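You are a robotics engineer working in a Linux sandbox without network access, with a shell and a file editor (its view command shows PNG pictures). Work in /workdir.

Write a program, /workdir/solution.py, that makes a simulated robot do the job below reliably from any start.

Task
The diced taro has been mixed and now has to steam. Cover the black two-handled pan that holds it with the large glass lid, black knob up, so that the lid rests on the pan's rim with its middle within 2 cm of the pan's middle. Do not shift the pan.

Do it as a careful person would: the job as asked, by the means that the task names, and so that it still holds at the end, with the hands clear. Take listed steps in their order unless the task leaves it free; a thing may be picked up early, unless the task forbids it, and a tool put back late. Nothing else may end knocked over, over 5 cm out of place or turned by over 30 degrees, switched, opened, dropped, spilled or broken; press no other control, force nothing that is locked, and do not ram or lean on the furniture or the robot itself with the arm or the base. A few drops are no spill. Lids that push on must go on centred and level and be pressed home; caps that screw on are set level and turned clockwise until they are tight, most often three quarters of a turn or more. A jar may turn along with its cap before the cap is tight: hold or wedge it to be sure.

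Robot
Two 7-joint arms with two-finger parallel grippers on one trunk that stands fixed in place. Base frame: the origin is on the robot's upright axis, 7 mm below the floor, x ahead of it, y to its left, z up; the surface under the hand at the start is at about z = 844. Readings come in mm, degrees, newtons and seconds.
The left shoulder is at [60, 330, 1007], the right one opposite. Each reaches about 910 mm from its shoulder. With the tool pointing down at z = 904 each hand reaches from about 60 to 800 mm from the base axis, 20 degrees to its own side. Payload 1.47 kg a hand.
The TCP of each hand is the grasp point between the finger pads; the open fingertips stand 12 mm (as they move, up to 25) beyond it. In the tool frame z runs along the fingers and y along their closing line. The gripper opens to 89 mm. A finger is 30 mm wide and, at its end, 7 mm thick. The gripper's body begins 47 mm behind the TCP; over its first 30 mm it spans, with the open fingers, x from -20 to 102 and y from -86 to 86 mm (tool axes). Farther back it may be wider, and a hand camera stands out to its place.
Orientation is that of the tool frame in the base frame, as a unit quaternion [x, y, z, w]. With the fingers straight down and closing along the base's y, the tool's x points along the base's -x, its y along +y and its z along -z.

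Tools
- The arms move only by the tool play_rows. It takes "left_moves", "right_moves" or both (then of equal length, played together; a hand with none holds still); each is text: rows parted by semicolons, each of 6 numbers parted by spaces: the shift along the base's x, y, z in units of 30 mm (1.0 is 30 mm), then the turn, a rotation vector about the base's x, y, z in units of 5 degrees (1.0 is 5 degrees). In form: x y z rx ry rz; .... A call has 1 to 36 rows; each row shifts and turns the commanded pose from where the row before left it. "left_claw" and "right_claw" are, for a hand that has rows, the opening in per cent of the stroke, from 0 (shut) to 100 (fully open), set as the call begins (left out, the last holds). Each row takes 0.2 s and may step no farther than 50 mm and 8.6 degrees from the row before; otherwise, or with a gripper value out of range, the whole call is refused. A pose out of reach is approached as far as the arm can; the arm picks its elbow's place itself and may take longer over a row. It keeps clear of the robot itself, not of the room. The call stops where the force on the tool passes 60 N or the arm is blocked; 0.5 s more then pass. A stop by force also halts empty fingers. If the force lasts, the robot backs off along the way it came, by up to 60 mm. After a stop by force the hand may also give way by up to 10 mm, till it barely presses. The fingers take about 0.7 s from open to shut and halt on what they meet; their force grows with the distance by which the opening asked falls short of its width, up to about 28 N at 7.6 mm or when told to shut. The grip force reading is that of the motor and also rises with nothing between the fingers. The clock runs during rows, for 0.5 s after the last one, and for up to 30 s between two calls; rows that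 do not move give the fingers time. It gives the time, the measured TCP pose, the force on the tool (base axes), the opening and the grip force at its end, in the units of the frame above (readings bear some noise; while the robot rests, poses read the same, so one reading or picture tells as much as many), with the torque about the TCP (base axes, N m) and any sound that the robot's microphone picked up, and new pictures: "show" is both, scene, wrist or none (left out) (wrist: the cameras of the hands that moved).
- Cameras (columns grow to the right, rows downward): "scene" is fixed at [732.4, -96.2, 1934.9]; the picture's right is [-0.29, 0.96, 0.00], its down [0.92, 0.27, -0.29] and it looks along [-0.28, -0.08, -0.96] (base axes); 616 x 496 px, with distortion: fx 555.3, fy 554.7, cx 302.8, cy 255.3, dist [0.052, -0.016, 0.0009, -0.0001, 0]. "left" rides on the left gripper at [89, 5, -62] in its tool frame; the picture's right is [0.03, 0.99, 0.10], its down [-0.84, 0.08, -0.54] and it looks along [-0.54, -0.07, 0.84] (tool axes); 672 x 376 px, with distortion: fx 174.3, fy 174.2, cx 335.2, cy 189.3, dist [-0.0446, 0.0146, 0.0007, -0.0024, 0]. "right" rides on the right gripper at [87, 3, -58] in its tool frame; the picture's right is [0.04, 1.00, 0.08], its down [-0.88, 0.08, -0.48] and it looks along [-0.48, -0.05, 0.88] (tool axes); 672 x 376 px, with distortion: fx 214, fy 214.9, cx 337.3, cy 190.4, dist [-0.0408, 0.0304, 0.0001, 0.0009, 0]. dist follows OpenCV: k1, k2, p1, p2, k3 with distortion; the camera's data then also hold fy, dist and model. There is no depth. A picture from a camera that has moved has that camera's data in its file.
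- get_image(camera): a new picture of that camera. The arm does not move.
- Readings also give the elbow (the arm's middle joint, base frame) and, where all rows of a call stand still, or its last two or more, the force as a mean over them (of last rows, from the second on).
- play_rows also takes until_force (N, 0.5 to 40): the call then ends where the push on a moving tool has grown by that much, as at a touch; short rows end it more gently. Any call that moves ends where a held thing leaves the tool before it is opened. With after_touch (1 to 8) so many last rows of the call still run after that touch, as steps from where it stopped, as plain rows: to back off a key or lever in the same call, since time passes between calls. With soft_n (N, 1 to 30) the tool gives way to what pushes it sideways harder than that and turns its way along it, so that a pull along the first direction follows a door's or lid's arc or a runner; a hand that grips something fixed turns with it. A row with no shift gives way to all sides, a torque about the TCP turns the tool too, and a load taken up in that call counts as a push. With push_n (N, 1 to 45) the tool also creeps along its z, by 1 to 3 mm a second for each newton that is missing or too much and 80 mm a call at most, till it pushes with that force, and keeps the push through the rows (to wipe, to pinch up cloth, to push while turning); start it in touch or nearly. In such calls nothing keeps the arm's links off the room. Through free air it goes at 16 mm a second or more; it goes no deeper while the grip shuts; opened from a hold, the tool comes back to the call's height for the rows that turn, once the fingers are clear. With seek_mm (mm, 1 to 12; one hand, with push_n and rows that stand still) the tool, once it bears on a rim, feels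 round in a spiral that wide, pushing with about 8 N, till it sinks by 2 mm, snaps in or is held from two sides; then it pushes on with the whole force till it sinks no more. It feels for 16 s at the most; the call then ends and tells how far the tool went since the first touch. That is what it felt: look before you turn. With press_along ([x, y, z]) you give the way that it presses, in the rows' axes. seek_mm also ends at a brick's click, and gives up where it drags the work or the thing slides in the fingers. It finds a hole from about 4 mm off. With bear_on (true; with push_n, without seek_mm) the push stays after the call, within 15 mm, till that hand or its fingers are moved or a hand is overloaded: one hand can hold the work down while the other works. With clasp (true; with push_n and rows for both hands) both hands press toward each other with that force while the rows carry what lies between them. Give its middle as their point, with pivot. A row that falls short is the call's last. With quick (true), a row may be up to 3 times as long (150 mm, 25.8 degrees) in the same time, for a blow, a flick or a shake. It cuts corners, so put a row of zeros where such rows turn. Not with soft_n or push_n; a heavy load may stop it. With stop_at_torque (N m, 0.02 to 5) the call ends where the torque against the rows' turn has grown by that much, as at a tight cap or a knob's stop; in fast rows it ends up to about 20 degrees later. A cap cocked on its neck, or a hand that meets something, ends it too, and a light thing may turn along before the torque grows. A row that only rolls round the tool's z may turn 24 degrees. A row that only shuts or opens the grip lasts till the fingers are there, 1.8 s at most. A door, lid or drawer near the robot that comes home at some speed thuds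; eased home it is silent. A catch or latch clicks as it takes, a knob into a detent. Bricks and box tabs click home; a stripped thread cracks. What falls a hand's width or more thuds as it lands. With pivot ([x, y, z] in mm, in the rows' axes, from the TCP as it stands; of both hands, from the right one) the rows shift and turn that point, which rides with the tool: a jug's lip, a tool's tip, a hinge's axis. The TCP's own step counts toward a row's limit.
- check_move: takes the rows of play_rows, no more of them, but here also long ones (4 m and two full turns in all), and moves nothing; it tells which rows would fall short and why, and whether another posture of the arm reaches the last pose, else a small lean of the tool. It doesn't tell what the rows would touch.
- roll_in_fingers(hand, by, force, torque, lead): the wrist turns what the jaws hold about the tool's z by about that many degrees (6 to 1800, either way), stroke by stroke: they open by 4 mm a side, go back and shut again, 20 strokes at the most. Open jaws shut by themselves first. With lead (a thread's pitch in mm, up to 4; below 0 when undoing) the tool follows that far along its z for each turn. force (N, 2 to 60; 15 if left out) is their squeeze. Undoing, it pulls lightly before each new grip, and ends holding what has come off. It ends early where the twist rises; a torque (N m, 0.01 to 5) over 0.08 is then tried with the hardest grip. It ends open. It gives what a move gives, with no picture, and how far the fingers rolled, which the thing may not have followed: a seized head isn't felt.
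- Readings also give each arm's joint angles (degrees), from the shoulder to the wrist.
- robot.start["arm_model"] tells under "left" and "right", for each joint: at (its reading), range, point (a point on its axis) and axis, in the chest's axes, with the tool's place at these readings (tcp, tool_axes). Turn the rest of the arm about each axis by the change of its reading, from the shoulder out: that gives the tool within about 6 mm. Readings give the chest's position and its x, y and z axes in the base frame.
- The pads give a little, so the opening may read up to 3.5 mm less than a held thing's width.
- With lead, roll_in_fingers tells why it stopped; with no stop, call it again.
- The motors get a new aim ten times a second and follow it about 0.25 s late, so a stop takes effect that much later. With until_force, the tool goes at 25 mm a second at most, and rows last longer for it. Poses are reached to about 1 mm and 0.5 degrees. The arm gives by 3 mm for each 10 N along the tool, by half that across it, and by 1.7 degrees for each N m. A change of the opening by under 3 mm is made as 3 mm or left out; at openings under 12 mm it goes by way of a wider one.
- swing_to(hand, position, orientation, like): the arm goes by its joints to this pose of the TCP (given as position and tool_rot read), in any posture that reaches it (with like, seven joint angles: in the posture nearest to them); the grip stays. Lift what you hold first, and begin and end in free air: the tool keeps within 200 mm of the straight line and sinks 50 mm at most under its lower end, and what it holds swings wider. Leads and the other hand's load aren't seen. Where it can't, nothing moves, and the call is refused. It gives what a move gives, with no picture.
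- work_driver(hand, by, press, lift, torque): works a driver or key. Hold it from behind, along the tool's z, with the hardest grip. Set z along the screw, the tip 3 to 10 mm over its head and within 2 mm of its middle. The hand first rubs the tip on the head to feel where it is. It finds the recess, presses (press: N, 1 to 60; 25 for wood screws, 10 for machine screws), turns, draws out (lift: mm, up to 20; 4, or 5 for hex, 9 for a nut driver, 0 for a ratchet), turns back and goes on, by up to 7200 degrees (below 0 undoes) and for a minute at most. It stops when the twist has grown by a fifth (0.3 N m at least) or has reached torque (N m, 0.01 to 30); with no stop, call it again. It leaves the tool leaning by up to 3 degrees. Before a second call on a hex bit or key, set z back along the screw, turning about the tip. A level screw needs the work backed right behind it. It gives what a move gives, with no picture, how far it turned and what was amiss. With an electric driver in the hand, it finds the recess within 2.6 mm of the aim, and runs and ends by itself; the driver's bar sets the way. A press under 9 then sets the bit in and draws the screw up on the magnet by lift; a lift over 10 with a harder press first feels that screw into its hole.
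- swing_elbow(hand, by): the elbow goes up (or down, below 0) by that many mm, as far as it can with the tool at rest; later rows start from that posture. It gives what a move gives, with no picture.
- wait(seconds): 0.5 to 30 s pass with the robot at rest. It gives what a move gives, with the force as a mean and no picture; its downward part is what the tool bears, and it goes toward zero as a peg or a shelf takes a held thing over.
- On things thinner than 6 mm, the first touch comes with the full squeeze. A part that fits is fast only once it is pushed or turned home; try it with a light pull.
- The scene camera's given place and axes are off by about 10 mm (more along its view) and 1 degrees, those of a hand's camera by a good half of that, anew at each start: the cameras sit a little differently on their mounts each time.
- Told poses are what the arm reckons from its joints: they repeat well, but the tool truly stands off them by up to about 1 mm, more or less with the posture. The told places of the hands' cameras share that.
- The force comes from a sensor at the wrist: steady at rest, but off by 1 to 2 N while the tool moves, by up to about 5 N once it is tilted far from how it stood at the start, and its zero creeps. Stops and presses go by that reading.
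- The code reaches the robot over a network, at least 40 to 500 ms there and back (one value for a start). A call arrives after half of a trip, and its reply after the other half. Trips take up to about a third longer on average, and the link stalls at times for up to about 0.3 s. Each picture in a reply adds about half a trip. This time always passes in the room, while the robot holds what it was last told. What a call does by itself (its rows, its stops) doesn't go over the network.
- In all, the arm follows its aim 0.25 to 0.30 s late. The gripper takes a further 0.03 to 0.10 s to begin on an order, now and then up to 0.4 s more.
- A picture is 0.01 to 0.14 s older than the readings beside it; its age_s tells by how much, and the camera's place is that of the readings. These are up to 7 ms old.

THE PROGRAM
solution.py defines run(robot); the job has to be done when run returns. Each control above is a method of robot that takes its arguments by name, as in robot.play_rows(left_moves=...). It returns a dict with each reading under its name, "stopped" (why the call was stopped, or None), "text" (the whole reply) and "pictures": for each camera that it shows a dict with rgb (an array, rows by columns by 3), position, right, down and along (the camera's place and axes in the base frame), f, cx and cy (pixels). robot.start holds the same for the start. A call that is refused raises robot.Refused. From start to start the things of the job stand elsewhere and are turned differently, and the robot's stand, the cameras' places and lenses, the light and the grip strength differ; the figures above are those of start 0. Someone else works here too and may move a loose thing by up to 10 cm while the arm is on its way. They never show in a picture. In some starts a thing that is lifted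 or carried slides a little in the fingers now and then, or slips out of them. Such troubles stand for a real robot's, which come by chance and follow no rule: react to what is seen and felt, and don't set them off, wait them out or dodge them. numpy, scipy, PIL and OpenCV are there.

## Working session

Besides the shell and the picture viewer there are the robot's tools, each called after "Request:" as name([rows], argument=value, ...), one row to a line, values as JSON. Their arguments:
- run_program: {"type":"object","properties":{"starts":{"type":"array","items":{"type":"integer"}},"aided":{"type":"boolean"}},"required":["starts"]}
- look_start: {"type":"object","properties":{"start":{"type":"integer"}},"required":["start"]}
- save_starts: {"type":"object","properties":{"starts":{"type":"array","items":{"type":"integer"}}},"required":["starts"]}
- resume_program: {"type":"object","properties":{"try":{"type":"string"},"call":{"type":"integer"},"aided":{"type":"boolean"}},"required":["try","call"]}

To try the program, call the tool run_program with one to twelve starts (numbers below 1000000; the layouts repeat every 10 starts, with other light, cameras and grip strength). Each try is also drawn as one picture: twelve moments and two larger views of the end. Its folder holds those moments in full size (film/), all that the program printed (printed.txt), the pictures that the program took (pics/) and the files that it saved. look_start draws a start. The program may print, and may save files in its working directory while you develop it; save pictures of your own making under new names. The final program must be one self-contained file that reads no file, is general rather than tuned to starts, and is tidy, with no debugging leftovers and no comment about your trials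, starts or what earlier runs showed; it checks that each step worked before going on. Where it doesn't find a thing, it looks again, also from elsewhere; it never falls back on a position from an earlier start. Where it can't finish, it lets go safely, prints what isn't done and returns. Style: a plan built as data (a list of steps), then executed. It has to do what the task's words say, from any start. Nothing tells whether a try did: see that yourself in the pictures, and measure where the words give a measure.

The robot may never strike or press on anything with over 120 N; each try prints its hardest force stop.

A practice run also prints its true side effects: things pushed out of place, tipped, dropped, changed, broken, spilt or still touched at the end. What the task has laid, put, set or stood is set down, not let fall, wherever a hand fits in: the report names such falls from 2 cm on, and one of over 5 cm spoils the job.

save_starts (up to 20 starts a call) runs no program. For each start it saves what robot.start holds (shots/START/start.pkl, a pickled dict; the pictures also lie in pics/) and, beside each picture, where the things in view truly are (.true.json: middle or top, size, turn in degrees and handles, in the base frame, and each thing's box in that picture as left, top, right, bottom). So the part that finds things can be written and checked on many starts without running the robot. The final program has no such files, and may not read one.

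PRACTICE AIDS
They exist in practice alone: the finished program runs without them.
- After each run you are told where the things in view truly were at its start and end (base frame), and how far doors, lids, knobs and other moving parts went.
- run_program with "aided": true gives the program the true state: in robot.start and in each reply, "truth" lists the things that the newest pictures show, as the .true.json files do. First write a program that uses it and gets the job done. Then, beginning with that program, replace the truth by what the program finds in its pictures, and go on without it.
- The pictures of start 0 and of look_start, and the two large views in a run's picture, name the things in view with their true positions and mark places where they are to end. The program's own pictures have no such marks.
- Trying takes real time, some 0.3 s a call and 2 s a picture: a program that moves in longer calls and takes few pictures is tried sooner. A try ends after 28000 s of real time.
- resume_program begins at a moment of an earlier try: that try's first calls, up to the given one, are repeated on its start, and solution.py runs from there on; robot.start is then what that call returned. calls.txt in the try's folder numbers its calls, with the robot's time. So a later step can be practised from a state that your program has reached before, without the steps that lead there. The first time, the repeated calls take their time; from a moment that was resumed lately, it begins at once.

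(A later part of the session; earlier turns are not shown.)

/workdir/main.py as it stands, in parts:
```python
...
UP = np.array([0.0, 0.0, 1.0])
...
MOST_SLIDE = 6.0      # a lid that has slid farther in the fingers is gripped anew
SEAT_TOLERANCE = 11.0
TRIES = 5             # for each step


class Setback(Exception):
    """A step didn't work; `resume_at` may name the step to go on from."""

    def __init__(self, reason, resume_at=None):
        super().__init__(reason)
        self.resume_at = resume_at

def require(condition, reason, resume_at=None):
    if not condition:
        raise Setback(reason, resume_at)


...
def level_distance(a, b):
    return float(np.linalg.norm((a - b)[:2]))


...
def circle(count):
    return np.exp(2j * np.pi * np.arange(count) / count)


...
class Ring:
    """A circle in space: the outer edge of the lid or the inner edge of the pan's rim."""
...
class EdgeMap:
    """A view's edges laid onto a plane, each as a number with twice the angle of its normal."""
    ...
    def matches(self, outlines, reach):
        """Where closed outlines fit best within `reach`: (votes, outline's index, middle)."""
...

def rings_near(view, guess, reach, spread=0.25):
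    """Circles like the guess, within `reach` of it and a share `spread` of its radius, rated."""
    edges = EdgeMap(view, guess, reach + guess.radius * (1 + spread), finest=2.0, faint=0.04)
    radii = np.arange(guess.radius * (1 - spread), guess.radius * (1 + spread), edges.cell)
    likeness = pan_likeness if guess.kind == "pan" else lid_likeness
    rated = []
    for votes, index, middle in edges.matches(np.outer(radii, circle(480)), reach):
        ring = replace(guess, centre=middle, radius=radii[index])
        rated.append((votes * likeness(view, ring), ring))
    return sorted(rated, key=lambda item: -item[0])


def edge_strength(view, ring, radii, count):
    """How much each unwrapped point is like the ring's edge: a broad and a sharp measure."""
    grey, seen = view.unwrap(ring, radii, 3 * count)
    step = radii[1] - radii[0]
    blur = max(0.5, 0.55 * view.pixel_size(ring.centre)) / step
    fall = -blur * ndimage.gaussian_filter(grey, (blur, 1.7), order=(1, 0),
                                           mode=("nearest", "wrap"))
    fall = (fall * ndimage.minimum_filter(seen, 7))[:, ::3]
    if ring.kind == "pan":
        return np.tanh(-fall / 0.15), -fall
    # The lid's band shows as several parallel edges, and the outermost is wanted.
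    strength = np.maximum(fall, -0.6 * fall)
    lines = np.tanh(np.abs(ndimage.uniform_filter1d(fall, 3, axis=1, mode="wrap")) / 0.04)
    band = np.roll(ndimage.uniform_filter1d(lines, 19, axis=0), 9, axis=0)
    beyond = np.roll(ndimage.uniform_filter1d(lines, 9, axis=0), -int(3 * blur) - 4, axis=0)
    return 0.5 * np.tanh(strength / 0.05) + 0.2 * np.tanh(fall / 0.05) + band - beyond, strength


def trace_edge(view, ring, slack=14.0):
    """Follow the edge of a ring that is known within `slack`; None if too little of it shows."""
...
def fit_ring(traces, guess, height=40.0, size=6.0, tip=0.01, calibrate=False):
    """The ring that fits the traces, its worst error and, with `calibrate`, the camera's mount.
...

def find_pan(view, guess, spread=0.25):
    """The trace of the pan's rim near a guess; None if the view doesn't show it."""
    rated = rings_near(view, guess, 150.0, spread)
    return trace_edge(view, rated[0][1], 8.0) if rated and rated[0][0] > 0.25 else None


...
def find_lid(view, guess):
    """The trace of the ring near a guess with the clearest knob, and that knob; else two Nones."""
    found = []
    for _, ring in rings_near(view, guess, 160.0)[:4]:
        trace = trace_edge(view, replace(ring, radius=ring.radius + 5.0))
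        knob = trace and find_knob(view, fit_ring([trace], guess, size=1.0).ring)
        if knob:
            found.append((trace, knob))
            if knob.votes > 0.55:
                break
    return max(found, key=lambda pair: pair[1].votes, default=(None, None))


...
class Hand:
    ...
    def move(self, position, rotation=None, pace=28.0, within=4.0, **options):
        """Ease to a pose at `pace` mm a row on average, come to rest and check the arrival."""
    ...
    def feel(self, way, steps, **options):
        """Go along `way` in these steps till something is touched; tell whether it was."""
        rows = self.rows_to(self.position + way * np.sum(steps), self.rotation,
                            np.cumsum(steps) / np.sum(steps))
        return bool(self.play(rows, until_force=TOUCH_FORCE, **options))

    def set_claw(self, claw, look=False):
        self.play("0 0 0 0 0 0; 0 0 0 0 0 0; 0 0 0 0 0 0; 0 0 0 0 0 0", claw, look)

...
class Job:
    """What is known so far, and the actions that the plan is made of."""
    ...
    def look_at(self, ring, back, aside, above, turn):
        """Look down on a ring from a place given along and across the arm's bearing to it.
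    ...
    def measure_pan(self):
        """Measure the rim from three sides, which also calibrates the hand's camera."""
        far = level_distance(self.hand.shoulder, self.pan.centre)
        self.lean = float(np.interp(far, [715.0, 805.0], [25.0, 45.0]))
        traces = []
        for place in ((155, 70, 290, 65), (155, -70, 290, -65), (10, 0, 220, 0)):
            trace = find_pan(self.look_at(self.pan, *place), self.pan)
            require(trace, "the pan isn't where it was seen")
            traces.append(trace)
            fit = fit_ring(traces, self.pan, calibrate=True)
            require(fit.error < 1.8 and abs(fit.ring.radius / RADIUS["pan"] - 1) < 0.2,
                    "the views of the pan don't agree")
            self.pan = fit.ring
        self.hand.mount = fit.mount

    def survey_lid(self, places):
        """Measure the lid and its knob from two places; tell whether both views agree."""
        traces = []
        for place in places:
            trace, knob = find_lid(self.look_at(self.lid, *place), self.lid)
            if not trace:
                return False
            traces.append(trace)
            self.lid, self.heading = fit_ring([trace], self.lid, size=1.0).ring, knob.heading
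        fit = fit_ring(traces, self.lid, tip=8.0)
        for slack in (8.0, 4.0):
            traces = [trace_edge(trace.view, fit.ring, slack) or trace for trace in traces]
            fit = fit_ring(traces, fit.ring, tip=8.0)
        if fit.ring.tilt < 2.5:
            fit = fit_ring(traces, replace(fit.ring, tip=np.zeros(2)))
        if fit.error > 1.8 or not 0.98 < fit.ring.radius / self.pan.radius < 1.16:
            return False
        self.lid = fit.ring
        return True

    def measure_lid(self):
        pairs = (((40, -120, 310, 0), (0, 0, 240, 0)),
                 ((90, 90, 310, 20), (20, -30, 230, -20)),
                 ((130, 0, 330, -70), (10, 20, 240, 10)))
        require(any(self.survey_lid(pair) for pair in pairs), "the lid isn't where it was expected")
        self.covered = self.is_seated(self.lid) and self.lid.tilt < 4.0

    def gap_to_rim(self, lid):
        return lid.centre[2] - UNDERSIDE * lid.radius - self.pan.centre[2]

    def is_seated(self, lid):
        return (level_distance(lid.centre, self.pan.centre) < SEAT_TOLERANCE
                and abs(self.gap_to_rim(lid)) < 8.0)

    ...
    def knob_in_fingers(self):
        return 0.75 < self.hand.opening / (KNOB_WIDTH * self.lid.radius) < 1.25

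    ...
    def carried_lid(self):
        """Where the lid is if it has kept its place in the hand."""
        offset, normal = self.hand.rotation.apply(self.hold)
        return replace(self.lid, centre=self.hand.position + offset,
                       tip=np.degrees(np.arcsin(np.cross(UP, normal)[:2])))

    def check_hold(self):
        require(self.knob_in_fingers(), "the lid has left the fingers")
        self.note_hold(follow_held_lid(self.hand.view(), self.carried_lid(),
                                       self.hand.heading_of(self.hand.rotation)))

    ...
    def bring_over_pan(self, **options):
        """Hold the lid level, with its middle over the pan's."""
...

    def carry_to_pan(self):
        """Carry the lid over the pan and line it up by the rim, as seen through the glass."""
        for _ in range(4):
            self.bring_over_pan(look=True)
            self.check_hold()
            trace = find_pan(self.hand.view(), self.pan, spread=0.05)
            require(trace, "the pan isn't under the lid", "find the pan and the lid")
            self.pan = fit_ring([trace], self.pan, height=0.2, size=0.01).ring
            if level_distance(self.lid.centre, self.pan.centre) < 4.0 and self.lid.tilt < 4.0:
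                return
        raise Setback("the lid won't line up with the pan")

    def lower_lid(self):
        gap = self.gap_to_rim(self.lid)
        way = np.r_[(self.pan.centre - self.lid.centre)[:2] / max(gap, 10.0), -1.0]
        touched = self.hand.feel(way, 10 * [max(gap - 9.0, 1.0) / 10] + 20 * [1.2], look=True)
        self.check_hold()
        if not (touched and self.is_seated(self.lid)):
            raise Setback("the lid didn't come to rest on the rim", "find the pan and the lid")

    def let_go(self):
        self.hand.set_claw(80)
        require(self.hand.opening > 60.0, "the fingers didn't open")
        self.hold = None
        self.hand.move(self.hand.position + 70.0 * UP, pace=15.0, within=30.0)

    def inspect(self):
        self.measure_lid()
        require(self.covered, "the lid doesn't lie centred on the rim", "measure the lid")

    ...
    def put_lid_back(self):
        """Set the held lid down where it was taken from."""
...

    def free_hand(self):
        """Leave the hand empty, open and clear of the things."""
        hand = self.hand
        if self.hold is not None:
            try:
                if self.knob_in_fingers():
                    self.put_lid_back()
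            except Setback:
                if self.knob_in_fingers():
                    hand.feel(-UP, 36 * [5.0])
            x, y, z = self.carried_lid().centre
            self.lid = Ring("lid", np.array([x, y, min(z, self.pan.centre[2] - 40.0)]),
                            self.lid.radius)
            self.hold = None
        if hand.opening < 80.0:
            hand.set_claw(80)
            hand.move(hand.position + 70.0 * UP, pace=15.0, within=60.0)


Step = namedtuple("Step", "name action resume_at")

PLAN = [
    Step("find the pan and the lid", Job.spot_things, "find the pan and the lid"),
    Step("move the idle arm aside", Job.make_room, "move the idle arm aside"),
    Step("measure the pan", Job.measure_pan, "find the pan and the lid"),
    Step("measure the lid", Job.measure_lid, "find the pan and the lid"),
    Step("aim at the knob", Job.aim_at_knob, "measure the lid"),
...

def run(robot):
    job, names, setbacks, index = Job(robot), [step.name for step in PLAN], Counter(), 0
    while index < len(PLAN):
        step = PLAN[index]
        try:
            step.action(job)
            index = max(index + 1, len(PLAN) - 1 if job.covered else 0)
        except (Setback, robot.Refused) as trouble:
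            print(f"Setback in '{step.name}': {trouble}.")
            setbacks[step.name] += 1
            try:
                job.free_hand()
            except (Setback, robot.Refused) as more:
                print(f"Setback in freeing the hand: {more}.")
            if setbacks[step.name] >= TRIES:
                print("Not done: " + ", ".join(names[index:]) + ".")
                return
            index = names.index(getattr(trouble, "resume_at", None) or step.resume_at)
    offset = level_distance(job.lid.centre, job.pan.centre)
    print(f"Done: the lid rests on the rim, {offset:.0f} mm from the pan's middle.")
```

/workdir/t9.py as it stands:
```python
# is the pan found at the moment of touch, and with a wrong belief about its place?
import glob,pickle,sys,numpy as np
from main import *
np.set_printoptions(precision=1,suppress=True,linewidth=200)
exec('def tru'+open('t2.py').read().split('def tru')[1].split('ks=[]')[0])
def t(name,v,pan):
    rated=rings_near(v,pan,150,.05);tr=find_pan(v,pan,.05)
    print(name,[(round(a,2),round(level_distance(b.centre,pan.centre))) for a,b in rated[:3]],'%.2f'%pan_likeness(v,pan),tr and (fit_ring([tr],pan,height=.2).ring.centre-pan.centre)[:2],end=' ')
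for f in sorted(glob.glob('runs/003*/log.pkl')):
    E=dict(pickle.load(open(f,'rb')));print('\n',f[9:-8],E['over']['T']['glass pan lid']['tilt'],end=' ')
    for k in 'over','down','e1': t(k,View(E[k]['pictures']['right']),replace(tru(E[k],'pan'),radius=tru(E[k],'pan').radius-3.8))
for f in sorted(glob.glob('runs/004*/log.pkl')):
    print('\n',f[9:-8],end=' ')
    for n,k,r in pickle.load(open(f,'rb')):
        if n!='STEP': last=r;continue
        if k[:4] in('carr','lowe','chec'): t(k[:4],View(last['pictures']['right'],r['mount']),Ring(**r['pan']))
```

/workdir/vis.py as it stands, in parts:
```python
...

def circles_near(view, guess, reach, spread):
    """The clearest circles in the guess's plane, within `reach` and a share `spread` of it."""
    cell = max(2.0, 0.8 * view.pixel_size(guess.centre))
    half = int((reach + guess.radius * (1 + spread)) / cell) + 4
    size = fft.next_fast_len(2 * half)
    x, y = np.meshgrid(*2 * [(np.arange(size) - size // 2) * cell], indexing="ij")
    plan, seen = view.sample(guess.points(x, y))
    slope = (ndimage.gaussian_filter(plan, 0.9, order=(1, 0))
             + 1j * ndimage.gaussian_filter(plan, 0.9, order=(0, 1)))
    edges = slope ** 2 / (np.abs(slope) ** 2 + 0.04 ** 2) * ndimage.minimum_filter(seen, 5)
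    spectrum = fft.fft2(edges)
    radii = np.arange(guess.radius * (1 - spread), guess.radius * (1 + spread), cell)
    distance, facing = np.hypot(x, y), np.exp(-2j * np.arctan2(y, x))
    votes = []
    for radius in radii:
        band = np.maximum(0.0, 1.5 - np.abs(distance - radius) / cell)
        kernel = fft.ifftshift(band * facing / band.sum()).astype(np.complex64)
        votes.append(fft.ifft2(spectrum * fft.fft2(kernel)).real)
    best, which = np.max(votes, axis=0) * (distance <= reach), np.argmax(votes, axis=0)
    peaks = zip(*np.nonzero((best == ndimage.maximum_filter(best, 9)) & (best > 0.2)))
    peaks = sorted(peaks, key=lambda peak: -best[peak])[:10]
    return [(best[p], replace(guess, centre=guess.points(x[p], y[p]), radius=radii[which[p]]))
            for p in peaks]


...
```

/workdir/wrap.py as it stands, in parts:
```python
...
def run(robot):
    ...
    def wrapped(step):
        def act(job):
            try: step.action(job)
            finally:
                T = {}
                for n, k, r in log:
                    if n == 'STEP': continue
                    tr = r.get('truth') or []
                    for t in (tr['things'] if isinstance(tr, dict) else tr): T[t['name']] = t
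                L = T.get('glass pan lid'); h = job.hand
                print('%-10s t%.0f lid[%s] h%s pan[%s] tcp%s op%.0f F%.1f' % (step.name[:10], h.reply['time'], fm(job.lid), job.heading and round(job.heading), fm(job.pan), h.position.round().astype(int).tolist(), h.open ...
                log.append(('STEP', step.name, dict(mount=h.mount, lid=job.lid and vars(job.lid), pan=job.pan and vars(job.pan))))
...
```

```bash
cd /workdir && sed -e 's/^def t(name,v,pan):/import main;main.pan_likeness=lambda v,r:1\ndef t(name,v,pan):/' -e "s/,'e1'//; s/,'chec'//; s/\.05/.03/g" t9.py > t9b.py && python3 t9b.py
```

```text
 start0 0 over [(0.48, 10), (0.35, 30), (0.31, 38)] 0.62 [ 5.7 -2.3] down [(0.4, 8), (0.23, 87), (0.21, 111)] 0.17 [ 8.4 -1.9] 
 start1 0 over [(0.44, 13), (0.33, 40), (0.29, 53)] 0.57 [4.  7.7] down [(0.44, 10), (0.22, 74), (0.2, 42)] 0.25 [5.  7.2] 
 start12 1 over [(0.38, 10), (0.3, 38), (0.3, 54)] 1.00 [-3.2  0.3] down [(0.37, 2), (0.35, 26), (0.35, 20)] 1.00 [-0.2  1.4] 
 start16 0 over [(0.76, 3), (0.41, 30), (0.32, 47)] 0.80 [ 1.9 -3.1] down [(0.54, 12), (0.51, 4), (0.28, 112)] 1.00 [ 0.4 -4.3] 
 start18 1 over [(0.38, 20), (0.28, 61), (0.25, 62)] 0.45 [9.6 2.1] down [(0.31, 30), (0.26, 14), (0.25, 18)] 0.44 None 
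 start2 0 over [(0.46, 15), (0.33, 42), (0.31, 40)] 0.90 [-4.7 14.5] down [(0.41, 14), (0.37, 20), (0.34, 13)] 1.00 [-1.6 13.1] 
 start3 1 over [(0.68, 2), (0.35, 42), (0.3, 31)] 1.00 [ 1.5 -0.9] down [(0.59, 2), (0.27, 38), (0.25, 132)] 0.67 [ 0.6 -1. ] 
 start4 0 over [(0.48, 4), (0.35, 44), (0.34, 28)] 1.00 [-0.6 -0.4] down [(0.46, 4), (0.25, 78), (0.21, 59)] 0.87 [ 0.8 -1.5] 
 start5 0 over [(0.64, 8), (0.32, 27), (0.3, 51)] 0.92 [-8.7  2.2] down [(0.56, 16), (0.26, 146), (0.25, 118)] 0.79 [-8.8  2.4] 
 start7 0 over [(0.68, 6), (0.37, 26), (0.29, 47)] 1.00 [0.1 5.8] down [(0.53, 6), (0.31, 83), (0.22, 30)] 0.96 [-1.6  7. ] 
 start8 1 over [(0.57, 8), (0.28, 50), (0.28, 34)] 1.00 [-2.3 -8.2] down [(0.41, 6), (0.2, 42)] 1.00 [ 0.  -6.5] 
 start9 0 over [(0.39, 4), (0.26, 138), (0.24, 116)] 1.00 [ 0.6 -1.6] down [(0.3, 12), (0.29, 124), (0.27, 12)] 1.00 [-0.6 -0.4] 
 start1 carr [(0.72, 0), (0.37, 28), (0.34, 31)] 1.00 [-0.3 -0. ] lowe [(0.55, 9), (0.23, 92), (0.22, 133)] 0.91 [-2.7 -0.1] 
 start16 carr [(0.77, 0), (0.35, 31), (0.35, 48)] 0.63 [-0.1 -0. ] lowe [(0.5, 9), (0.32, 70), (0.29, 56)] 0.93 [-0.1  0.6] 
 start3 carr [(0.76, 2), (0.28, 80), (0.26, 112)] 1.00 [1.6 0.3] carr [(0.72, 0), (0.32, 40), (0.32, 51)] 1.00 [-0.1 -0. ] lowe [(0.6, 0), (0.34, 26), (0.25, 57)] 0.76 [ 2.  -4.5] 
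 start9 carr [(0.68, 0), (0.33, 18), (0.32, 38)] 0.82 [-0.4 -0.1] lowe [(0.58, 3), (0.31, 91), (0.29, 117)] 0.44 [-0.7 -0.4] 
```

```bash
cd /workdir && python3 - <<'E'
s=open('main.py').read()
def rep(a,b):
    global s
    assert s.count(a)==1,(s.count(a),a)
    s=s.replace(a,b)
def between(a,b,new):
    global s
    i=s.index(a);j=s.index(b,i);s=s[:i]+new+s[j:]
between('def rings_near(','def edge_strength(','''def circles_near(view, guess, reach, spread):
    """Circles within `reach` of the guess and a share `spread` of its radius: (votes, ring)."""
    edges = EdgeMap(view, guess, reach + guess.radius * (1 + spread), finest=2.0, faint=0.04)
    radii = np.arange(guess.radius * (1 - spread), guess.radius * (1 + spread), edges.cell)
    return [(votes, replace(guess, centre=middle, radius=radii[index]))
            for votes, index, middle in edges.matches(np.outer(radii, circle(480)), reach)]


def rings_near(view, guess, reach):
    """Circles within `reach` of a rough guess, rated by their looks as well, the best first."""
    likeness = pan_likeness if guess.kind == "pan" else lid_likeness
    rated = [(votes * likeness(view, ring), ring)
             for votes, ring in circles_near(view, guess, reach, 0.25)]
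    return sorted(rated, key=lambda item: -item[0])


def rims_near(view, pan, least_votes):
    """Circles that have just the size of the measured rim, the clearest first."""
    return [ring for votes, ring in circles_near(view, pan, 150.0, 0.04) if votes > least_votes]


''')
rep('def find_pan(view, guess, spread=0.25):','def find_pan(view, guess):')
rep('rings_near(view, guess, 150.0, spread)','rings_near(view, guess, 150.0)')
rep('''TRIES = 5             # for each step
''','''TRIES = 5             # for each step

# Places to look at a ring from: back toward the shoulder, aside, above, and the hand's turn.
PAN_VIEWS = ((155, 70, 290, 65), (155, -70, 290, -65), (10, 0, 220, 0))
LID_VIEWS = (((40, -120, 310, 0), (0, 0, 240, 0)),
             ((90, 90, 310, 20), (20, -30, 230, -20)),
             ((130, 0, 330, -70), (10, 20, 240, 10)))
SEAT_VIEWS = (((0, -60, 235, 0), (0, 35, 225, 0)),)
''')
rep('for place in ((155, 70, 290, 65), (155, -70, 290, -65), (10, 0, 220, 0)):','for place in PAN_VIEWS:')
between('    def survey_lid(','    def gap_to_rim(','''    def survey_lid(self, places):
        """Measure the lid and its knob from two places; tell whether both views agree."""
        lid, traces = self.lid, []
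        for place in places:
            trace, knob = find_lid(self.look_at(lid, *place), lid)
            if not trace:
                return False
            traces.append(trace)
            lid = fit_ring([trace], lid, size=1.0).ring
        fit = fit_ring(traces, lid, tip=8.0)
        for slack in (8.0, 4.0):
            traces = [trace_edge(trace.view, fit.ring, slack) or trace for trace in traces]
            fit = fit_ring(traces, fit.ring, tip=8.0)
        if fit.ring.tilt < 2.5:
            fit = fit_ring(traces, replace(fit.ring, tip=np.zeros(2)))
        if fit.error > 1.8 or not 0.96 < fit.ring.radius / self.pan.radius < 1.16:
            return False
        # Only a clear knob tells a seated lid from the bare rim.
        if self.is_seated(fit.ring) and knob.votes < CLEAR_KNOB:
            return False
        self.lid, self.heading = fit.ring, knob.heading
        return True

    def measure_lid(self):
        on_pan = level_distance(self.lid.centre, self.pan.centre) < 30.0
        pairs = SEAT_VIEWS + LID_VIEWS if on_pan else LID_VIEWS
        require(any(self.survey_lid(pair) for pair in pairs), "the lid isn't where it was expected")
        self.covered = self.is_seated(self.lid) and self.lid.tilt < 4.0

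''')
rep('''            if knob.votes > 0.55:''','''            if knob.votes > CLEAR_KNOB:''')
rep('''SEAT_TOLERANCE = 11.0
''','''SEAT_TOLERANCE = 11.0
CLEAR_KNOB = 0.55     # the share of its outline that shows beyond doubt that a knob is there
''')
between('    def carry_to_pan(','    def let_go(','''    def carry_to_pan(self):
        """Carry the lid over the pan and line it up by the rim, as seen through the glass."""
        for _ in range(4):
            self.bring_over_pan(look=True)
            self.check_hold()
            view = self.hand.view()
            rims = rims_near(view, self.pan, 0.4)
            trace = rims and trace_edge(view, rims[0], 8.0)
            require(trace, "the pan isn't under the lid", "find the pan and the lid")
            self.pan = fit_ring([trace], self.pan, height=0.2, size=0.01).ring
            if level_distance(self.lid.centre, self.pan.centre) < 4.0 and self.lid.tilt < 4.0:
                return
        raise Setback("the lid won't line up with the pan")

    def lower_lid(self):
        """Lower the lid till the rim bears it; line it up anew if it or the pan has shifted."""
        for _ in range(3):
            gap = self.gap_to_rim(self.lid)
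            way = np.r_[(self.pan.centre - self.lid.centre)[:2] / max(gap, 10.0), -1.0]
            touched = self.hand.feel(way, 10 * [max(gap - 9.0, 1.0) / 10] + 20 * [1.2], look=True)
            self.check_hold()
            pan_stayed = all(level_distance(rim.centre, self.pan.centre) < 20.0
                             for rim in rims_near(self.hand.view(), self.pan, 0.5))
            if touched and pan_stayed and self.is_seated(self.lid):
                return
            self.carry_to_pan()
        raise Setback("the lid didn't come to rest on the rim", "find the pan and the lid")

''')
between('    def free_hand(','Step = namedtuple','''    def free_hand(self):
        """Leave the hand empty, open and clear of the things."""
        hand = self.hand
        if self.hold is not None:
            try:
                hand.set_claw(0)
                if self.knob_in_fingers():
                    self.put_lid_back()
            except Setback:
                hand.set_claw(0)
                if self.knob_in_fingers():
                    hand.feel(-UP, 36 * [5.0])
            # A lid that was lost under way lies a little back along the hand's path.
            back = (self.picked_at[0] - hand.position) * [1.0, 1.0, 0.0]
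            centre = self.carried_lid().centre + back * 80.0 / max(np.linalg.norm(back), 160.0)
            centre[2] = min(centre[2], self.pan.centre[2] - 60.0)
            self.lid, self.hold = Ring("lid", centre, self.lid.radius), None
        if hand.opening < 70.0:
            hand.set_claw(85)
            hand.move(hand.position + 70.0 * UP, pace=15.0, within=60.0)


''')
i=s.index('def run(robot):')
s=s[:i]+'''def attempt(job, name, action):
    """Run an action; print and return its trouble, if it has any."""
    try:
        action(job)
    except (Setback, job.robot.Refused) as trouble:
        print(f"Setback in '{name}': {trouble}.")
        return trouble
    return None


def run(robot):
    job, names, setbacks, index = Job(robot), [step.name for step in PLAN], Counter(), 0
    while index < len(PLAN):
        step = PLAN[index]
        trouble = attempt(job, step.name, step.action)
        if trouble is None:
            index = max(index + 1, len(PLAN) - 1 if job.covered else 0)
            continue
        attempt(job, "free the hand", Job.free_hand)
        setbacks[step.name] += 1
        if setbacks[step.name] >= TRIES:
            attempt(job, "take the hand away", Job.withdraw)
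            print("Not done: " + ", ".join(names[index:]) + ".")
            return
        index = names.index(getattr(trouble, "resume_at", None) or step.resume_at)
    offset = level_distance(job.lid.centre, job.pan.centre)
    print(f"Done: the lid rests on the rim, {offset:.0f} mm from the pan's middle.")
'''
rep('''        self.hand.set_claw(80)
        require(self.hand.opening > 60.0, "the fingers didn't open")''','''        self.hand.set_claw(85)
        require(self.hand.opening > 60.0, "the fingers didn't open")''')
open('main.py','w').write(s)
w=open('wrap.py').read()
w=w.replace("L and (L['centre'], L['yaw'], L['tilt']) or '')","L and (L['centre'], L['yaw'], L['tilt']) or '', file=open('notes.txt','a'))")
open('wrap.py','w').write(w)
E
cat main.py wrap.py > solution.py; python3 -c "import solution"; python3 -m pyflakes main.py; awk 'length>100' main.py
```

```text
python3.13: No module named pyflakes
```

Request:
run_program(starts=[20,22,24,25,27,28])

```text
start 20: the program ran to its end; ended at 115 s after 37 calls; force stops 0; side effects: none; picture: runs/005_start20/film.png
truly, at the start (base frame, mm): glass pan lid middle [336.0, -26.0, 877.0], turned -78.0 degrees; rim of the kadai top [729.0, -227.0, 947.0], turned -172.0 degrees; front left burner knob middle [501.0, -49.0, 860.0], turned to 0.0 degrees (shut 0.0, open 180.0); back left burner knob middle [497.0, -131.0, 860.0], turned to 0.0 degrees (shut 0.0, open 180.0); large burner cap middle [640.0, 36.0, 856.0], turned -93.0 degrees; middle burner knob middle [493.0, -212.0, 860.0], turned to 0.0 degrees (shut 0.0, open 180.0); back right burner knob middle [489.0, -293.0, 860.0], turned to 0.0 degrees (shut 0.0, open 180.0); front right burner knob middle [484.0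, -375.0, 860.0], turned to 0.0 degrees (shut 0.0, open 180.0); left pan support middle [756.0, 34.0, 862.0], turned -93.0 degrees
truly, at the end (base frame, mm): glass pan lid middle [729.0, -227.0, 979.0], turned -172.0 degrees; trivet middle [357.0, 415.0, 853.0], turned -72.0 degrees; dish cloth middle [427.0, 675.0, 857.0], its own corners [[405.0, 703.0, 845.0], [361.0, 638.0, 858.0], [396.0, 577.0, 847.0], [505.0, 679.0, 845.0]], 37% lying open; front right burner knob middle [484.0, -375.0, 860.0], turned to 0.0 degrees (shut 0.0, open 180.0); wooden spatula middle [556.0, -730.0, 853.0], turned -2.0 degrees; medium burner cap middle [613.0, -475.0, 856.0], turned -93.0 degrees
truly, parts that move: front left burner knob turns from 0 (shut) to 180 (open) degrees: 0 at the start, 0 to 0 on the way, 0 at the end; back left burner knob turns from 0 (shut) to 180 (open) degrees: 0 at the start, 0 to 0 on the way, 0 at the end; middle burner knob turns from 0 (shut) to 180 (open) degrees: 0 at the start, 0 to 0 on the way, 0 at the end; back right burner knob turns from 0 (shut) to 180 (open) degrees: 0 at the start, 0 to 0 on the way, 0 at the end; front right burner knob turns from 0 (shut) to 180 (open) degrees: 0 at the start, 0 to 0 on the way, 0 at the end; glass hob cover turns from 0 (shut) to 93 (open) degrees: 87.1 at the start, 87.1 to 87.1 on the way, 87.1 at the end
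Setback in 'take the lid's weight': the lid has slid in the fingers.
Setback in 'check the lid's seat': the lid doesn't lie centred on the rim.
Done: the lid rests on the rim, 1 mm from the pan's middle.

start 22: the program ran to its end; ended at 81 s after 21 calls; force stops 0; side effects: none; picture: runs/005_start22/film.png
truly, at the start (base frame, mm): glass pan lid middle [352.0, 143.0, 875.0], turned 97.0 degrees; rim of the kadai top [756.0, -130.0, 945.0], turned -92.0 degrees; back right burner knob middle [516.0, -199.0, 858.0], turned to 0.0 degrees (shut 0.0, open 180.0); middle burner knob middle [520.0, -118.0, 858.0], turned to 0.0 degrees (shut 0.0, open 180.0); front right burner knob middle [511.0, -280.0, 858.0], turned to 0.0 degrees (shut 0.0, open 180.0); back left burner knob middle [525.0, -37.0, 858.0], turned to 0.0 degrees (shut 0.0, open 180.0); front left burner knob middle [530.0, 45.0, 858.0], turned to 0.0 degrees (shut 0.0, open 180.0); medium burner cap middle [639.0, -380.0, 855.0], turned -93.0 degrees
truly, at the end (base frame, mm): glass pan lid middle [756.0, -129.0, 977.0], turned 18.0 degrees; trivet middle [441.0, 453.0, 852.0], turned -33.0 degrees; dish cloth middle [460.0, 767.0, 856.0], its own corners [[438.0, 796.0, 844.0], [394.0, 732.0, 857.0], [428.0, 670.0, 845.0], [538.0, 771.0, 844.0]], 37% lying open; wooden spatula middle [566.0, -604.0, 851.0], turned -8.0 degrees
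truly, parts that move: back right burner knob turns from 0 (shut) to 180 (open) degrees: 0 at the start, 0 to 0 on the way, 0 at the end; middle burner knob turns from 0 (shut) to 180 (open) degrees: 0 at the start, 0 to 0 on the way, 0 at the end; front right burner knob turns from 0 (shut) to 180 (open) degrees: 0 at the start, 0 to 0 on the way, 0 at the end; back left burner knob turns from 0 (shut) to 180 (open) degrees: 0 at the start, 0 to 0 on the way, 0 at the end; front left burner knob turns from 0 (shut) to 180 (open) degrees: 0 at the start, 0 to 0 on the way, 0 at the end; glass hob cover turns from 0 (shut) to 93 (open) degrees: 90.8 at the start, 90.8 to 90.8 on the way, 90.8 at the end
Done: the lid rests on the rim, 2 mm from the pan's middle.

start 24: the program ran to its end; ended at 108 s after 35 calls; force stops 0; side effects: none; picture: runs/005_start24/film.png
truly, at the start (base frame, mm): glass pan lid middle [351.0, -63.0, 861.0], turned -90.0 degrees; rim of the kadai top [760.0, -217.0, 930.0], turned 10.0 degrees; front right burner knob middle [512.0, -337.0, 844.0], turned to 0.0 degrees (shut 0.0, open 180.0); back right burner knob middle [519.0, -257.0, 844.0], turned to 0.0 degrees (shut 0.0, open 180.0); middle burner knob middle [525.0, -178.0, 844.0], turned to 0.0 degrees (shut 0.0, open 180.0); back left burner knob middle [532.0, -98.0, 844.0], turned to 0.0 degrees (shut 0.0, open 180.0); front left burner knob middle [539.0, -18.0, 844.0], turned to 0.0 degrees (shut 0.0, open 180.0); medium burner cap middle [635.0, -439.0, 841.0], turned -95.0 degrees
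truly, at the end (base frame, mm): glass pan lid middle [758.0, -217.0, 962.0], turned -170.0 degrees; trivet middle [405.0, 415.0, 838.0], turned -120.0 degrees; dish cloth middle [489.0, 696.0, 842.0], its own corners [[469.0, 725.0, 830.0], [424.0, 662.0, 843.0], [456.0, 601.0, 831.0], [566.0, 698.0, 830.0]], 37% lying open
truly, parts that move: front right burner knob turns from 0 (shut) to 180 (open) degrees: 0 at the start, 0 to 0 on the way, 0 at the end; back right burner knob turns from 0 (shut) to 180 (open) degrees: 0 at the start, 0 to 0 on the way, 0 at the end; middle burner knob turns from 0 (shut) to 180 (open) degrees: 0 at the start, 0 to 0 on the way, 0 at the end; back left burner knob turns from 0 (shut) to 180 (open) degrees: 0 at the start, 0 to 0 on the way, 0 at the end; front left burner knob turns from 0 (shut) to 180 (open) degrees: 0 at the start, 0 to 0 on the way, 0 at the end; glass hob cover turns from 0 (shut) to 93 (open) degrees: 93 at the start, 93 to 93 on the way, 93 at the end; oven door turns from 0 (shut) to 88 (open) degrees: -0 at the start, -0 to -0 on the way, -0 at the end
Setback in 'take the lid's weight': the lid has slid in the fingers.
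Done: the lid rests on the rim, 2 mm from the pan's middle.

start 25: the program ran to its end; ended at 79 s after 21 calls; force stops 0; side effects: none; picture: runs/005_start25/film.png
truly, at the start (base frame, mm): glass pan lid middle [367.0, 3.0, 833.0], turned 59.0 degrees; rim of the kadai top [737.0, -129.0, 901.0], turned -31.0 degrees; front left burner knob middle [516.0, 22.0, 817.0], turned to 0.0 degrees (shut 0.0, open 180.0); back left burner knob middle [518.0, -56.0, 817.0], turned to 0.0 degrees (shut 0.0, open 180.0); back right burner knob middle [521.0, -214.0, 817.0], turned to 0.0 degrees (shut 0.0, open 180.0); middle burner knob middle [520.0, -135.0, 817.0], turned to 0.0 degrees (shut 0.0, open 180.0); large burner cap middle [643.0, 120.0, 813.0], turned -88.0 degrees; front right burner knob middle [523.0, -292.0, 817.0], turned to 0.0 degrees (shut 0.0, open 180.0); trivet middle [365.0, 401.0, 810.0], turned -118.0 degrees
truly, at the end (base frame, mm): glass pan lid middle [738.0, -128.0, 932.0], turned 17.0 degrees; trivet middle [365.0, 401.0, 810.0], turned -118.0 degrees; dish cloth middle [391.0, 714.0, 814.0], its own corners [[368.0, 740.0, 803.0], [331.0, 674.0, 815.0], [368.0, 618.0, 804.0], [466.0, 724.0, 803.0]], 37% lying open; steel serving bowl middle [596.0, 709.0, 838.0], turned -89.0 degrees
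truly, parts that move: front left burner knob turns from 0 (shut) to 180 (open) degrees: 0 at the start, 0 to 0 on the way, 0 at the end; back left burner knob turns from 0 (shut) to 180 (open) degrees: 0 at the start, 0 to 0 on the way, 0 at the end; back right burner knob turns from 0 (shut) to 180 (open) degrees: 0 at the start, 0 to 0 on the way, 0 at the end; middle burner knob turns from 0 (shut) to 180 (open) degrees: 0 at the start, 0 to 0 on the way, 0 at the end; front right burner knob turns from 0 (shut) to 180 (open) degrees: 0 at the start, 0 to 0 on the way, 0 at the end; glass hob cover turns from 0 (shut) to 93 (open) degrees: 86.6 at the start, 86.6 to 86.6 on the way, 86.6 at the end
Done: the lid rests on the rim, 1 mm from the pan's middle.

start 27: the program ran to its end; ended at 75 s after 21 calls; force stops 0; side effects: none; picture: runs/005_start27/film.png
truly, at the start (base frame, mm): glass pan lid middle [335.0, -11.0, 867.0], turned 157.0 degrees; rim of the kadai top [737.0, -77.0, 937.0], turned -140.0 degrees; front left burner knob middle [486.0, 83.0, 850.0], turned to 0.0 degrees (shut 0.0, open 180.0); back right burner knob middle [499.0, -161.0, 850.0], turned to 0.0 degrees (shut 0.0, open 180.0); front right burner knob middle [503.0, -243.0, 850.0], turned to 0.0 degrees (shut 0.0, open 180.0); back left burner knob middle [491.0, 2.0, 850.0], turned to 0.0 degrees (shut 0.0, open 180.0); middle burner knob middle [495.0, -80.0, 850.0], turned to 0.0 degrees (shut 0.0, open 180.0); large burner cap middle [610.0, 183.0, 846.0], turned -87.0 degrees
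truly, at the end (base frame, mm): glass pan lid middle [737.0, -77.0, 969.0], turned -159.0 degrees; rim of the kadai top [737.0, -77.0, 937.0], turned -140.0 degrees; trivet middle [347.0, 483.0, 843.0], turned -33.0 degrees; dish cloth middle [337.0, 797.0, 847.0], its own corners [[312.0, 823.0, 835.0], [275.0, 754.0, 848.0], [316.0, 696.0, 837.0], [414.0, 809.0, 835.0]], 37% lying open
truly, parts that move: front left burner knob turns from 0 (shut) to 180 (open) degrees: 0 at the start, 0 to 0 on the way, 0 at the end; back right burner knob turns from 0 (shut) to 180 (open) degrees: 0 at the start, 0 to 0 on the way, 0 at the end; front right burner knob turns from 0 (shut) to 180 (open) degrees: 0 at the start, 0 to 0 on the way, 0 at the end; back left burner knob turns from 0 (shut) to 180 (open) degrees: 0 at the start, 0 to 0 on the way, 0 at the end; middle burner knob turns from 0 (shut) to 180 (open) degrees: 0 at the start, 0 to 0 on the way, 0 at the end; glass hob cover turns from 0 (shut) to 93 (open) degrees: 87.3 at the start, 87.3 to 87.3 on the way, 87.3 at the end
Done: the lid rests on the rim, 1 mm from the pan's middle.

start 28: the program ran to its end; ended at 84 s after 23 calls; force stops 0; side effects: none; picture: runs/005_start28/film.png
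truly, at the start (base frame, mm): glass pan lid middle [332.0, 50.0, 856.0], turned 69.0 degrees; rim of the kadai top [715.0, -163.0, 925.0], turned 153.0 degrees; middle burner knob middle [493.0, -146.0, 839.0], turned to 0.0 degrees (shut 0.0, open 180.0); back right burner knob middle [490.0, -227.0, 839.0], turned to 0.0 degrees (shut 0.0, open 180.0); back left burner knob middle [496.0, -66.0, 839.0], turned to 0.0 degrees (shut 0.0, open 180.0); front right burner knob middle [487.0, -307.0, 839.0], turned to 0.0 degrees (shut 0.0, open 180.0); front left burner knob middle [499.0, 15.0, 839.0], turned to 0.0 degrees (shut 0.0, open 180.0); black kadai pan middle [715.0, -163.0, 900.0], turned 153.0 degrees; medium burner cap middle [616.0, -404.0, 836.0], turned -92.0 degrees; large burner cap middle [634.0, 102.0, 836.0], turned -92.0 degrees
truly, at the end (base frame, mm): glass pan lid middle [716.0, -163.0, 957.0], turned 14.0 degrees; rim of the kadai top [715.0, -163.0, 925.0], turned 153.0 degrees; trivet middle [344.0, 398.0, 833.0], turned -127.0 degrees; dish cloth middle [413.0, 730.0, 837.0], its own corners [[391.0, 757.0, 825.0], [349.0, 693.0, 837.0], [384.0, 633.0, 826.0], [490.0, 735.0, 825.0]], 37% lying open
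truly, parts that move: middle burner knob turns from 0 (shut) to 180 (open) degrees: 0 at the start, 0 to 0 on the way, 0 at the end; back right burner knob turns from 0 (shut) to 180 (open) degrees: 0 at the start, 0 to 0 on the way, 0 at the end; back left burner knob turns from 0 (shut) to 180 (open) degrees: 0 at the start, 0 to 0 on the way, 0 at the end; front right burner knob turns from 0 (shut) to 180 (open) degrees: 0 at the start, 0 to 0 on the way, 0 at the end; front left burner knob turns from 0 (shut) to 180 (open) degrees: 0 at the start, 0 to 0 on the way, 0 at the end; glass hob cover turns from 0 (shut) to 93 (open) degrees: 90.2 at the start, 90.2 to 90.2 on the way, 90.2 at the end
Done: the lid rests on the rim, 1 mm from the pan's middle.
```

```bash
cd /workdir && for s in 20 24; do echo == $s; cat runs/005_start$s/notes.txt | cut -c1-130; done; for s in 22 25 27 28; do echo == $s; grep -E "^(grip|take the l|lift|carry|lower|check)" runs/005_start$s/notes.txt | cut -c1-130; done; ls runs/005_start20/pics | grep png | tr '\n' ' '
```

```text
== 20
find the p t0 lid[337.1 -25.2 836.6 126.0 0.0] hNone pan[731.3 -234.3 967.1 120.0 0.0] tcp[301, -250, 1195] op89 F-0.0 
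move the i t0 lid[337.1 -25.2 836.6 126.0 0.0] hNone pan[731.3 -234.3 967.1 120.0 0.0] tcp[301, -250, 1195] op89 F-0.0 
measure th t24 lid[337.1 -25.2 836.6 126.0 0.0] hNone pan[727.4 -225.5 957.0 121.0 0.0] tcp[668, -230, 1086] op89 F0.1 
measure th t30 lid[335.8 -26.5 855.6 128.3 0.0] h102 pan[727.4 -225.5 957.0 121.0 0.0] tcp[298, -62, 1012] op89 F0.2 
aim at the t35 lid[336.4 -26.2 856.2 128.3 0.0] h104 pan[727.4 -225.5 957.0 121.0 0.0] tcp[336, -28, 970] op64 F-0.0 
straddle t t43 lid[336.4 -26.2 856.2 128.3 0.0] h104 pan[727.4 -225.5 957.0 121.0 0.0] tcp[337, -27, 905] op64 F0.1 
grip the k t45 lid[336.4 -25.1 856.2 128.3 0.5] h104 pan[727.4 -225.5 957.0 121.0 0.0] tcp[336, -28, 905] op40 F-1.1 
take the l t47 lid[335.9 -24.8 865.6 128.3 1.1] h104 pan[727.4 -225.5 957.0 121.0 0.0] tcp[336, -28, 921] op40 F5.6 
measure th t64 lid[336.7 -26.2 855.3 128.4 0.0] h102 pan[727.4 -225.5 957.0 121.0 0.0] tcp[298, -60, 1008] op89 F0.2 
aim at the t69 lid[337.7 -26.2 856.0 128.4 0.0] h104 pan[727.4 -225.5 957.0 121.0 0.0] tcp[338, -27, 971] op64 F0.4 
straddle t t77 lid[337.7 -26.2 856.0 128.4 0.0] h104 pan[727.4 -225.5 957.0 121.0 0.0] tcp[337, -27, 905] op64 F0.4 
grip the k t78 lid[337.7 -24.6 856.5 128.4 0.5] h104 pan[727.4 -225.5 957.0 121.0 0.0] tcp[337, -28, 905] op40 F0.4 
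take the l t81 lid[338.7 -23.9 872.2 128.4 0.6] h104 pan[727.4 -225.5 957.0 121.0 0.0] tcp[338, -27, 921] op40 F5.6 
lift the l t85 lid[338.0 -23.3 1007.9 128.4 0.1] h104 pan[727.4 -225.5 957.0 121.0 0.0] tcp[338, -27, 1061] op40 F5.9 
carry the  t90 lid[727.5 -225.3 1009.8 128.4 0.7] h104 pan[728.2 -225.7 957.1 121.0 0.0] tcp[725, -225, 1064] op40 F5.9 
lower the  t96 lid[728.6 -226.0 958.0 128.4 0.6] h104 pan[728.2 -225.7 957.1 121.0 0.0] tcp[726, -226, 1012] op40 F5.0 
let go     t101 lid[728.6 -226.0 958.0 128.4 0.6] h104 pan[728.2 -225.7 957.1 121.0 0.0] tcp[726, -226, 1082] op76 F0.4 
check the  t105 lid[734.7 -216.8 959.8 126.8 7.8] h9 pan[728.2 -225.7 957.1 121.0 0.0] tcp[672, -190, 1079] op89 F0.3 
measure th t109 lid[728.7 -225.8 955.0 122.1 0.0] h9 pan[728.2 -225.7 957.1 121.0 0.0] tcp[685, -190, 1097] op89 F0.3 
take the h t114 lid[728.7 -225.8 955.0 122.1 0.0] h9 pan[728.2 -225.7 957.1 121.0 0.0] tcp[330, -560, 1195] op89 F0.4 
== 24
find the p t0 lid[348.2 -61.9 829.9 126.0 0.0] hNone pan[747.3 -229.2 950.6 120.0 0.0] tcp[359, -293, 1100] op89 F-0.0 
move the i t0 lid[348.2 -61.9 829.9 126.0 0.0] hNone pan[747.3 -229.2 950.6 120.0 0.0] tcp[359, -293, 1100] op89 F-0.0 
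measure th t23 lid[348.2 -61.9 829.9 126.0 0.0] hNone pan[758.1 -216.8 932.8 119.5 0.0] tcp[701, -229, 1055] op89 F-0.3 
measure th t29 lid[350.0 -64.0 834.8 125.8 0.0] h90 pan[758.1 -216.8 932.8 119.5 0.0] tcp[314, -102, 984] op89 F-0.4 
aim at the t34 lid[351.0 -64.3 834.1 125.8 0.0] h92 pan[758.1 -216.8 932.8 119.5 0.0] tcp[351, -65, 947] op64 F-0.0 
straddle t t42 lid[351.0 -64.3 834.1 125.8 0.0] h92 pan[758.1 -216.8 932.8 119.5 0.0] tcp[351, -65, 889] op64 F-0.1 
grip the k t44 lid[351.2 -63.8 834.1 125.8 1.0] h92 pan[758.1 -216.8 932.8 119.5 0.0] tcp[351, -66, 890] op39 F-0.2 
take the l t47 lid[350.5 -63.7 835.2 125.8 0.2] h92 pan[758.1 -216.8 932.8 119.5 0.0] tcp[351, -65, 905] op39 F-0.0 
measure th t63 lid[350.7 -64.7 834.6 125.7 0.0] h90 pan[758.1 -216.8 932.8 119.5 0.0] tcp[315, -103, 985] op89 F-0.3 
aim at the t68 lid[351.7 -64.7 834.1 125.7 0.0] h90 pan[758.1 -216.8 932.8 119.5 0.0] tcp[351, -66, 947] op64 F-0.0 
straddle t t75 lid[351.7 -64.7 834.1 125.7 0.0] h90 pan[758.1 -216.8 932.8 119.5 0.0] tcp[352, -66, 890] op64 F-0.0 
grip the k t77 lid[351.8 -63.8 834.1 125.7 1.0] h90 pan[758.1 -216.8 932.8 119.5 0.0] tcp[352, -66, 890] op39 F0.1 
take the l t80 lid[351.3 -63.5 849.8 125.7 0.8] h90 pan[758.1 -216.8 932.8 119.5 0.0] tcp[351, -66, 906] op39 F5.4 
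lift the l t83 lid[351.5 -63.7 987.4 125.7 0.8] h90 pan[758.1 -216.8 932.8 119.5 0.0] tcp[352, -65, 1043] op39 F5.5 
carry the  t88 lid[758.2 -216.9 984.0 125.7 0.1] h90 pan[758.8 -217.0 932.9 119.5 0.0] tcp[756, -217, 1044] op39 F4.8 
lower the  t94 lid[756.9 -217.6 934.7 125.7 0.0] h90 pan[758.8 -217.0 932.9 119.5 0.0] tcp[756, -217, 995] op39 F4.1 
let go     t99 lid[756.9 -217.6 934.7 125.7 0.0] h90 pan[758.8 -217.0 932.9 119.5 0.0] tcp[757, -217, 1064] op75 F-0.5 
check the  t103 lid[756.5 -217.6 936.4 124.3 0.0] h12 pan[758.8 -217.0 932.9 119.5 0.0] tcp[700, -195, 1068] op89 F-0.1 
take the h t108 lid[756.5 -217.6 936.4 124.3 0.0] h12 pan[758.8 -217.0 932.9 119.5 0.0] tcp[330, -560, 1198] op89 F-0.4 
== 22
grip the k t47 lid[351.5 143.1 857.0 127.5 0.0] h96 pan[754.6 -130.0 956.9 121.0 0.0] tcp[351, 140, 904] op39 F0.3 
take the l t50 lid[351.2 143.2 872.7 127.5 0.7] h96 pan[754.6 -130.0 956.9 121.0 0.0] tcp[351, 141, 920] op39 F5.5 
lift the l t54 lid[351.4 143.4 1012.5 127.5 0.6] h96 pan[754.6 -130.0 956.9 121.0 0.0] tcp[352, 141, 1060] op39 F5.6 
carry the  t59 lid[754.1 -130.6 1010.9 127.5 1.0] h96 pan[755.5 -129.9 957.0 121.0 0.0] tcp[752, -131, 1059] op39 F5.8 
lower the  t66 lid[755.8 -129.4 958.2 127.5 0.7] h96 pan[755.5 -129.9 957.0 121.0 0.0] tcp[754, -129, 1006] op39 F3.5 
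check the  t75 lid[755.3 -128.4 958.1 127.6 0.0] h15 pan[755.5 -129.9 957.0 121.0 0.0] tcp[676, -115, 1086] op89 F0.1 
== 25
grip the k t45 lid[367.5 3.7 813.0 123.3 0.5] h58 pan[736.4 -128.3 909.4 117.9 0.0] tcp[365, 2, 862] op38 F-0.8 
take the l t48 lid[367.1 4.2 829.5 123.3 0.1] h58 pan[736.4 -128.3 909.4 117.9 0.0] tcp[365, 2, 878] op38 F5.5 
lift the l t52 lid[367.8 4.3 964.0 123.3 0.6] h58 pan[736.4 -128.3 909.4 117.9 0.0] tcp[365, 2, 1013] op38 F5.5 
carry the  t57 lid[735.8 -128.4 963.3 123.3 0.2] h58 pan[736.8 -128.2 909.5 117.9 0.0] tcp[732, -128, 1012] op38 F5.8 
lower the  t63 lid[737.5 -128.4 912.0 123.3 0.4] h58 pan[736.8 -128.2 909.5 117.9 0.0] tcp[734, -128, 961] op38 F3.9 
check the  t72 lid[736.7 -127.4 910.4 123.9 0.0] h18 pan[736.8 -128.2 909.5 117.9 0.0] tcp[677, -112, 1048] op89 F-0.1 
== 27
grip the k t45 lid[336.6 -8.4 844.4 128.8 0.7] h-24 pan[738.6 -75.7 945.1 122.6 0.0] tcp[334, -7, 897] op40 F-0.2 
take the l t48 lid[335.9 -8.5 860.2 128.8 0.7] h-24 pan[738.6 -75.7 945.1 122.6 0.0] tcp[334, -8, 912] op40 F5.7 
lift the l t51 lid[336.2 -8.0 1001.2 128.8 1.1] h-24 pan[738.6 -75.7 945.1 122.6 0.0] tcp[334, -7, 1053] op40 F5.6 
carry the  t56 lid[737.4 -75.9 994.5 128.8 2.0] h-24 pan[738.7 -75.7 945.2 122.6 0.0] tcp[737, -77, 1051] op40 F5.4 
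lower the  t60 lid[738.2 -76.7 948.4 128.8 1.0] h-24 pan[738.7 -75.7 945.2 122.6 0.0] tcp[737, -77, 1012] op40 F3.9 
check the  t69 lid[738.4 -75.2 949.7 126.8 0.0] h21 pan[738.7 -75.7 945.2 122.6 0.0] tcp[669, -59, 1078] op89 F-0.0 
== 28
grip the k t45 lid[333.1 51.5 838.3 127.0 0.0] h69 pan[714.8 -163.3 937.3 120.0 0.0] tcp[332, 49, 885] op39 F-0.2 
take the l t48 lid[332.5 51.7 853.7 127.0 0.2] h69 pan[714.8 -163.3 937.3 120.0 0.0] tcp[331, 49, 901] op39 F5.8 
lift the l t52 lid[332.8 50.8 992.6 127.0 0.2] h69 pan[714.8 -163.3 937.3 120.0 0.0] tcp[331, 49, 1040] op39 F5.4 
carry the  t57 lid[716.0 -163.2 991.9 127.0 0.1] h69 pan[715.7 -163.6 937.4 120.0 0.0] tcp[712, -163, 1039] op39 F6.1 
lower the  t63 lid[715.5 -163.2 939.4 127.0 0.8] h69 pan[715.7 -163.6 937.4 120.0 0.0] tcp[712, -163, 986] op39 F4.7 
check the  t78 lid[715.2 -162.5 937.6 127.6 0.0] h15 pan[715.7 -163.6 937.4 120.0 0.0] tcp[663, -174, 1083] op88 F0.4 
000_left.png 000_right.png 000_scene.png 003_right.png 005_right.png 007_right.png 008_right.png 010_right.png 011_right.png 017_right.png 018_right.png 019_right.png 027_right.png 029_right.png 030_right.png 036_right.png 037_right.png 038_right.png 040_right.png 041_right.png 043_right.png 047_right.png 049_right.png 050_right.png 051_right.png 
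```

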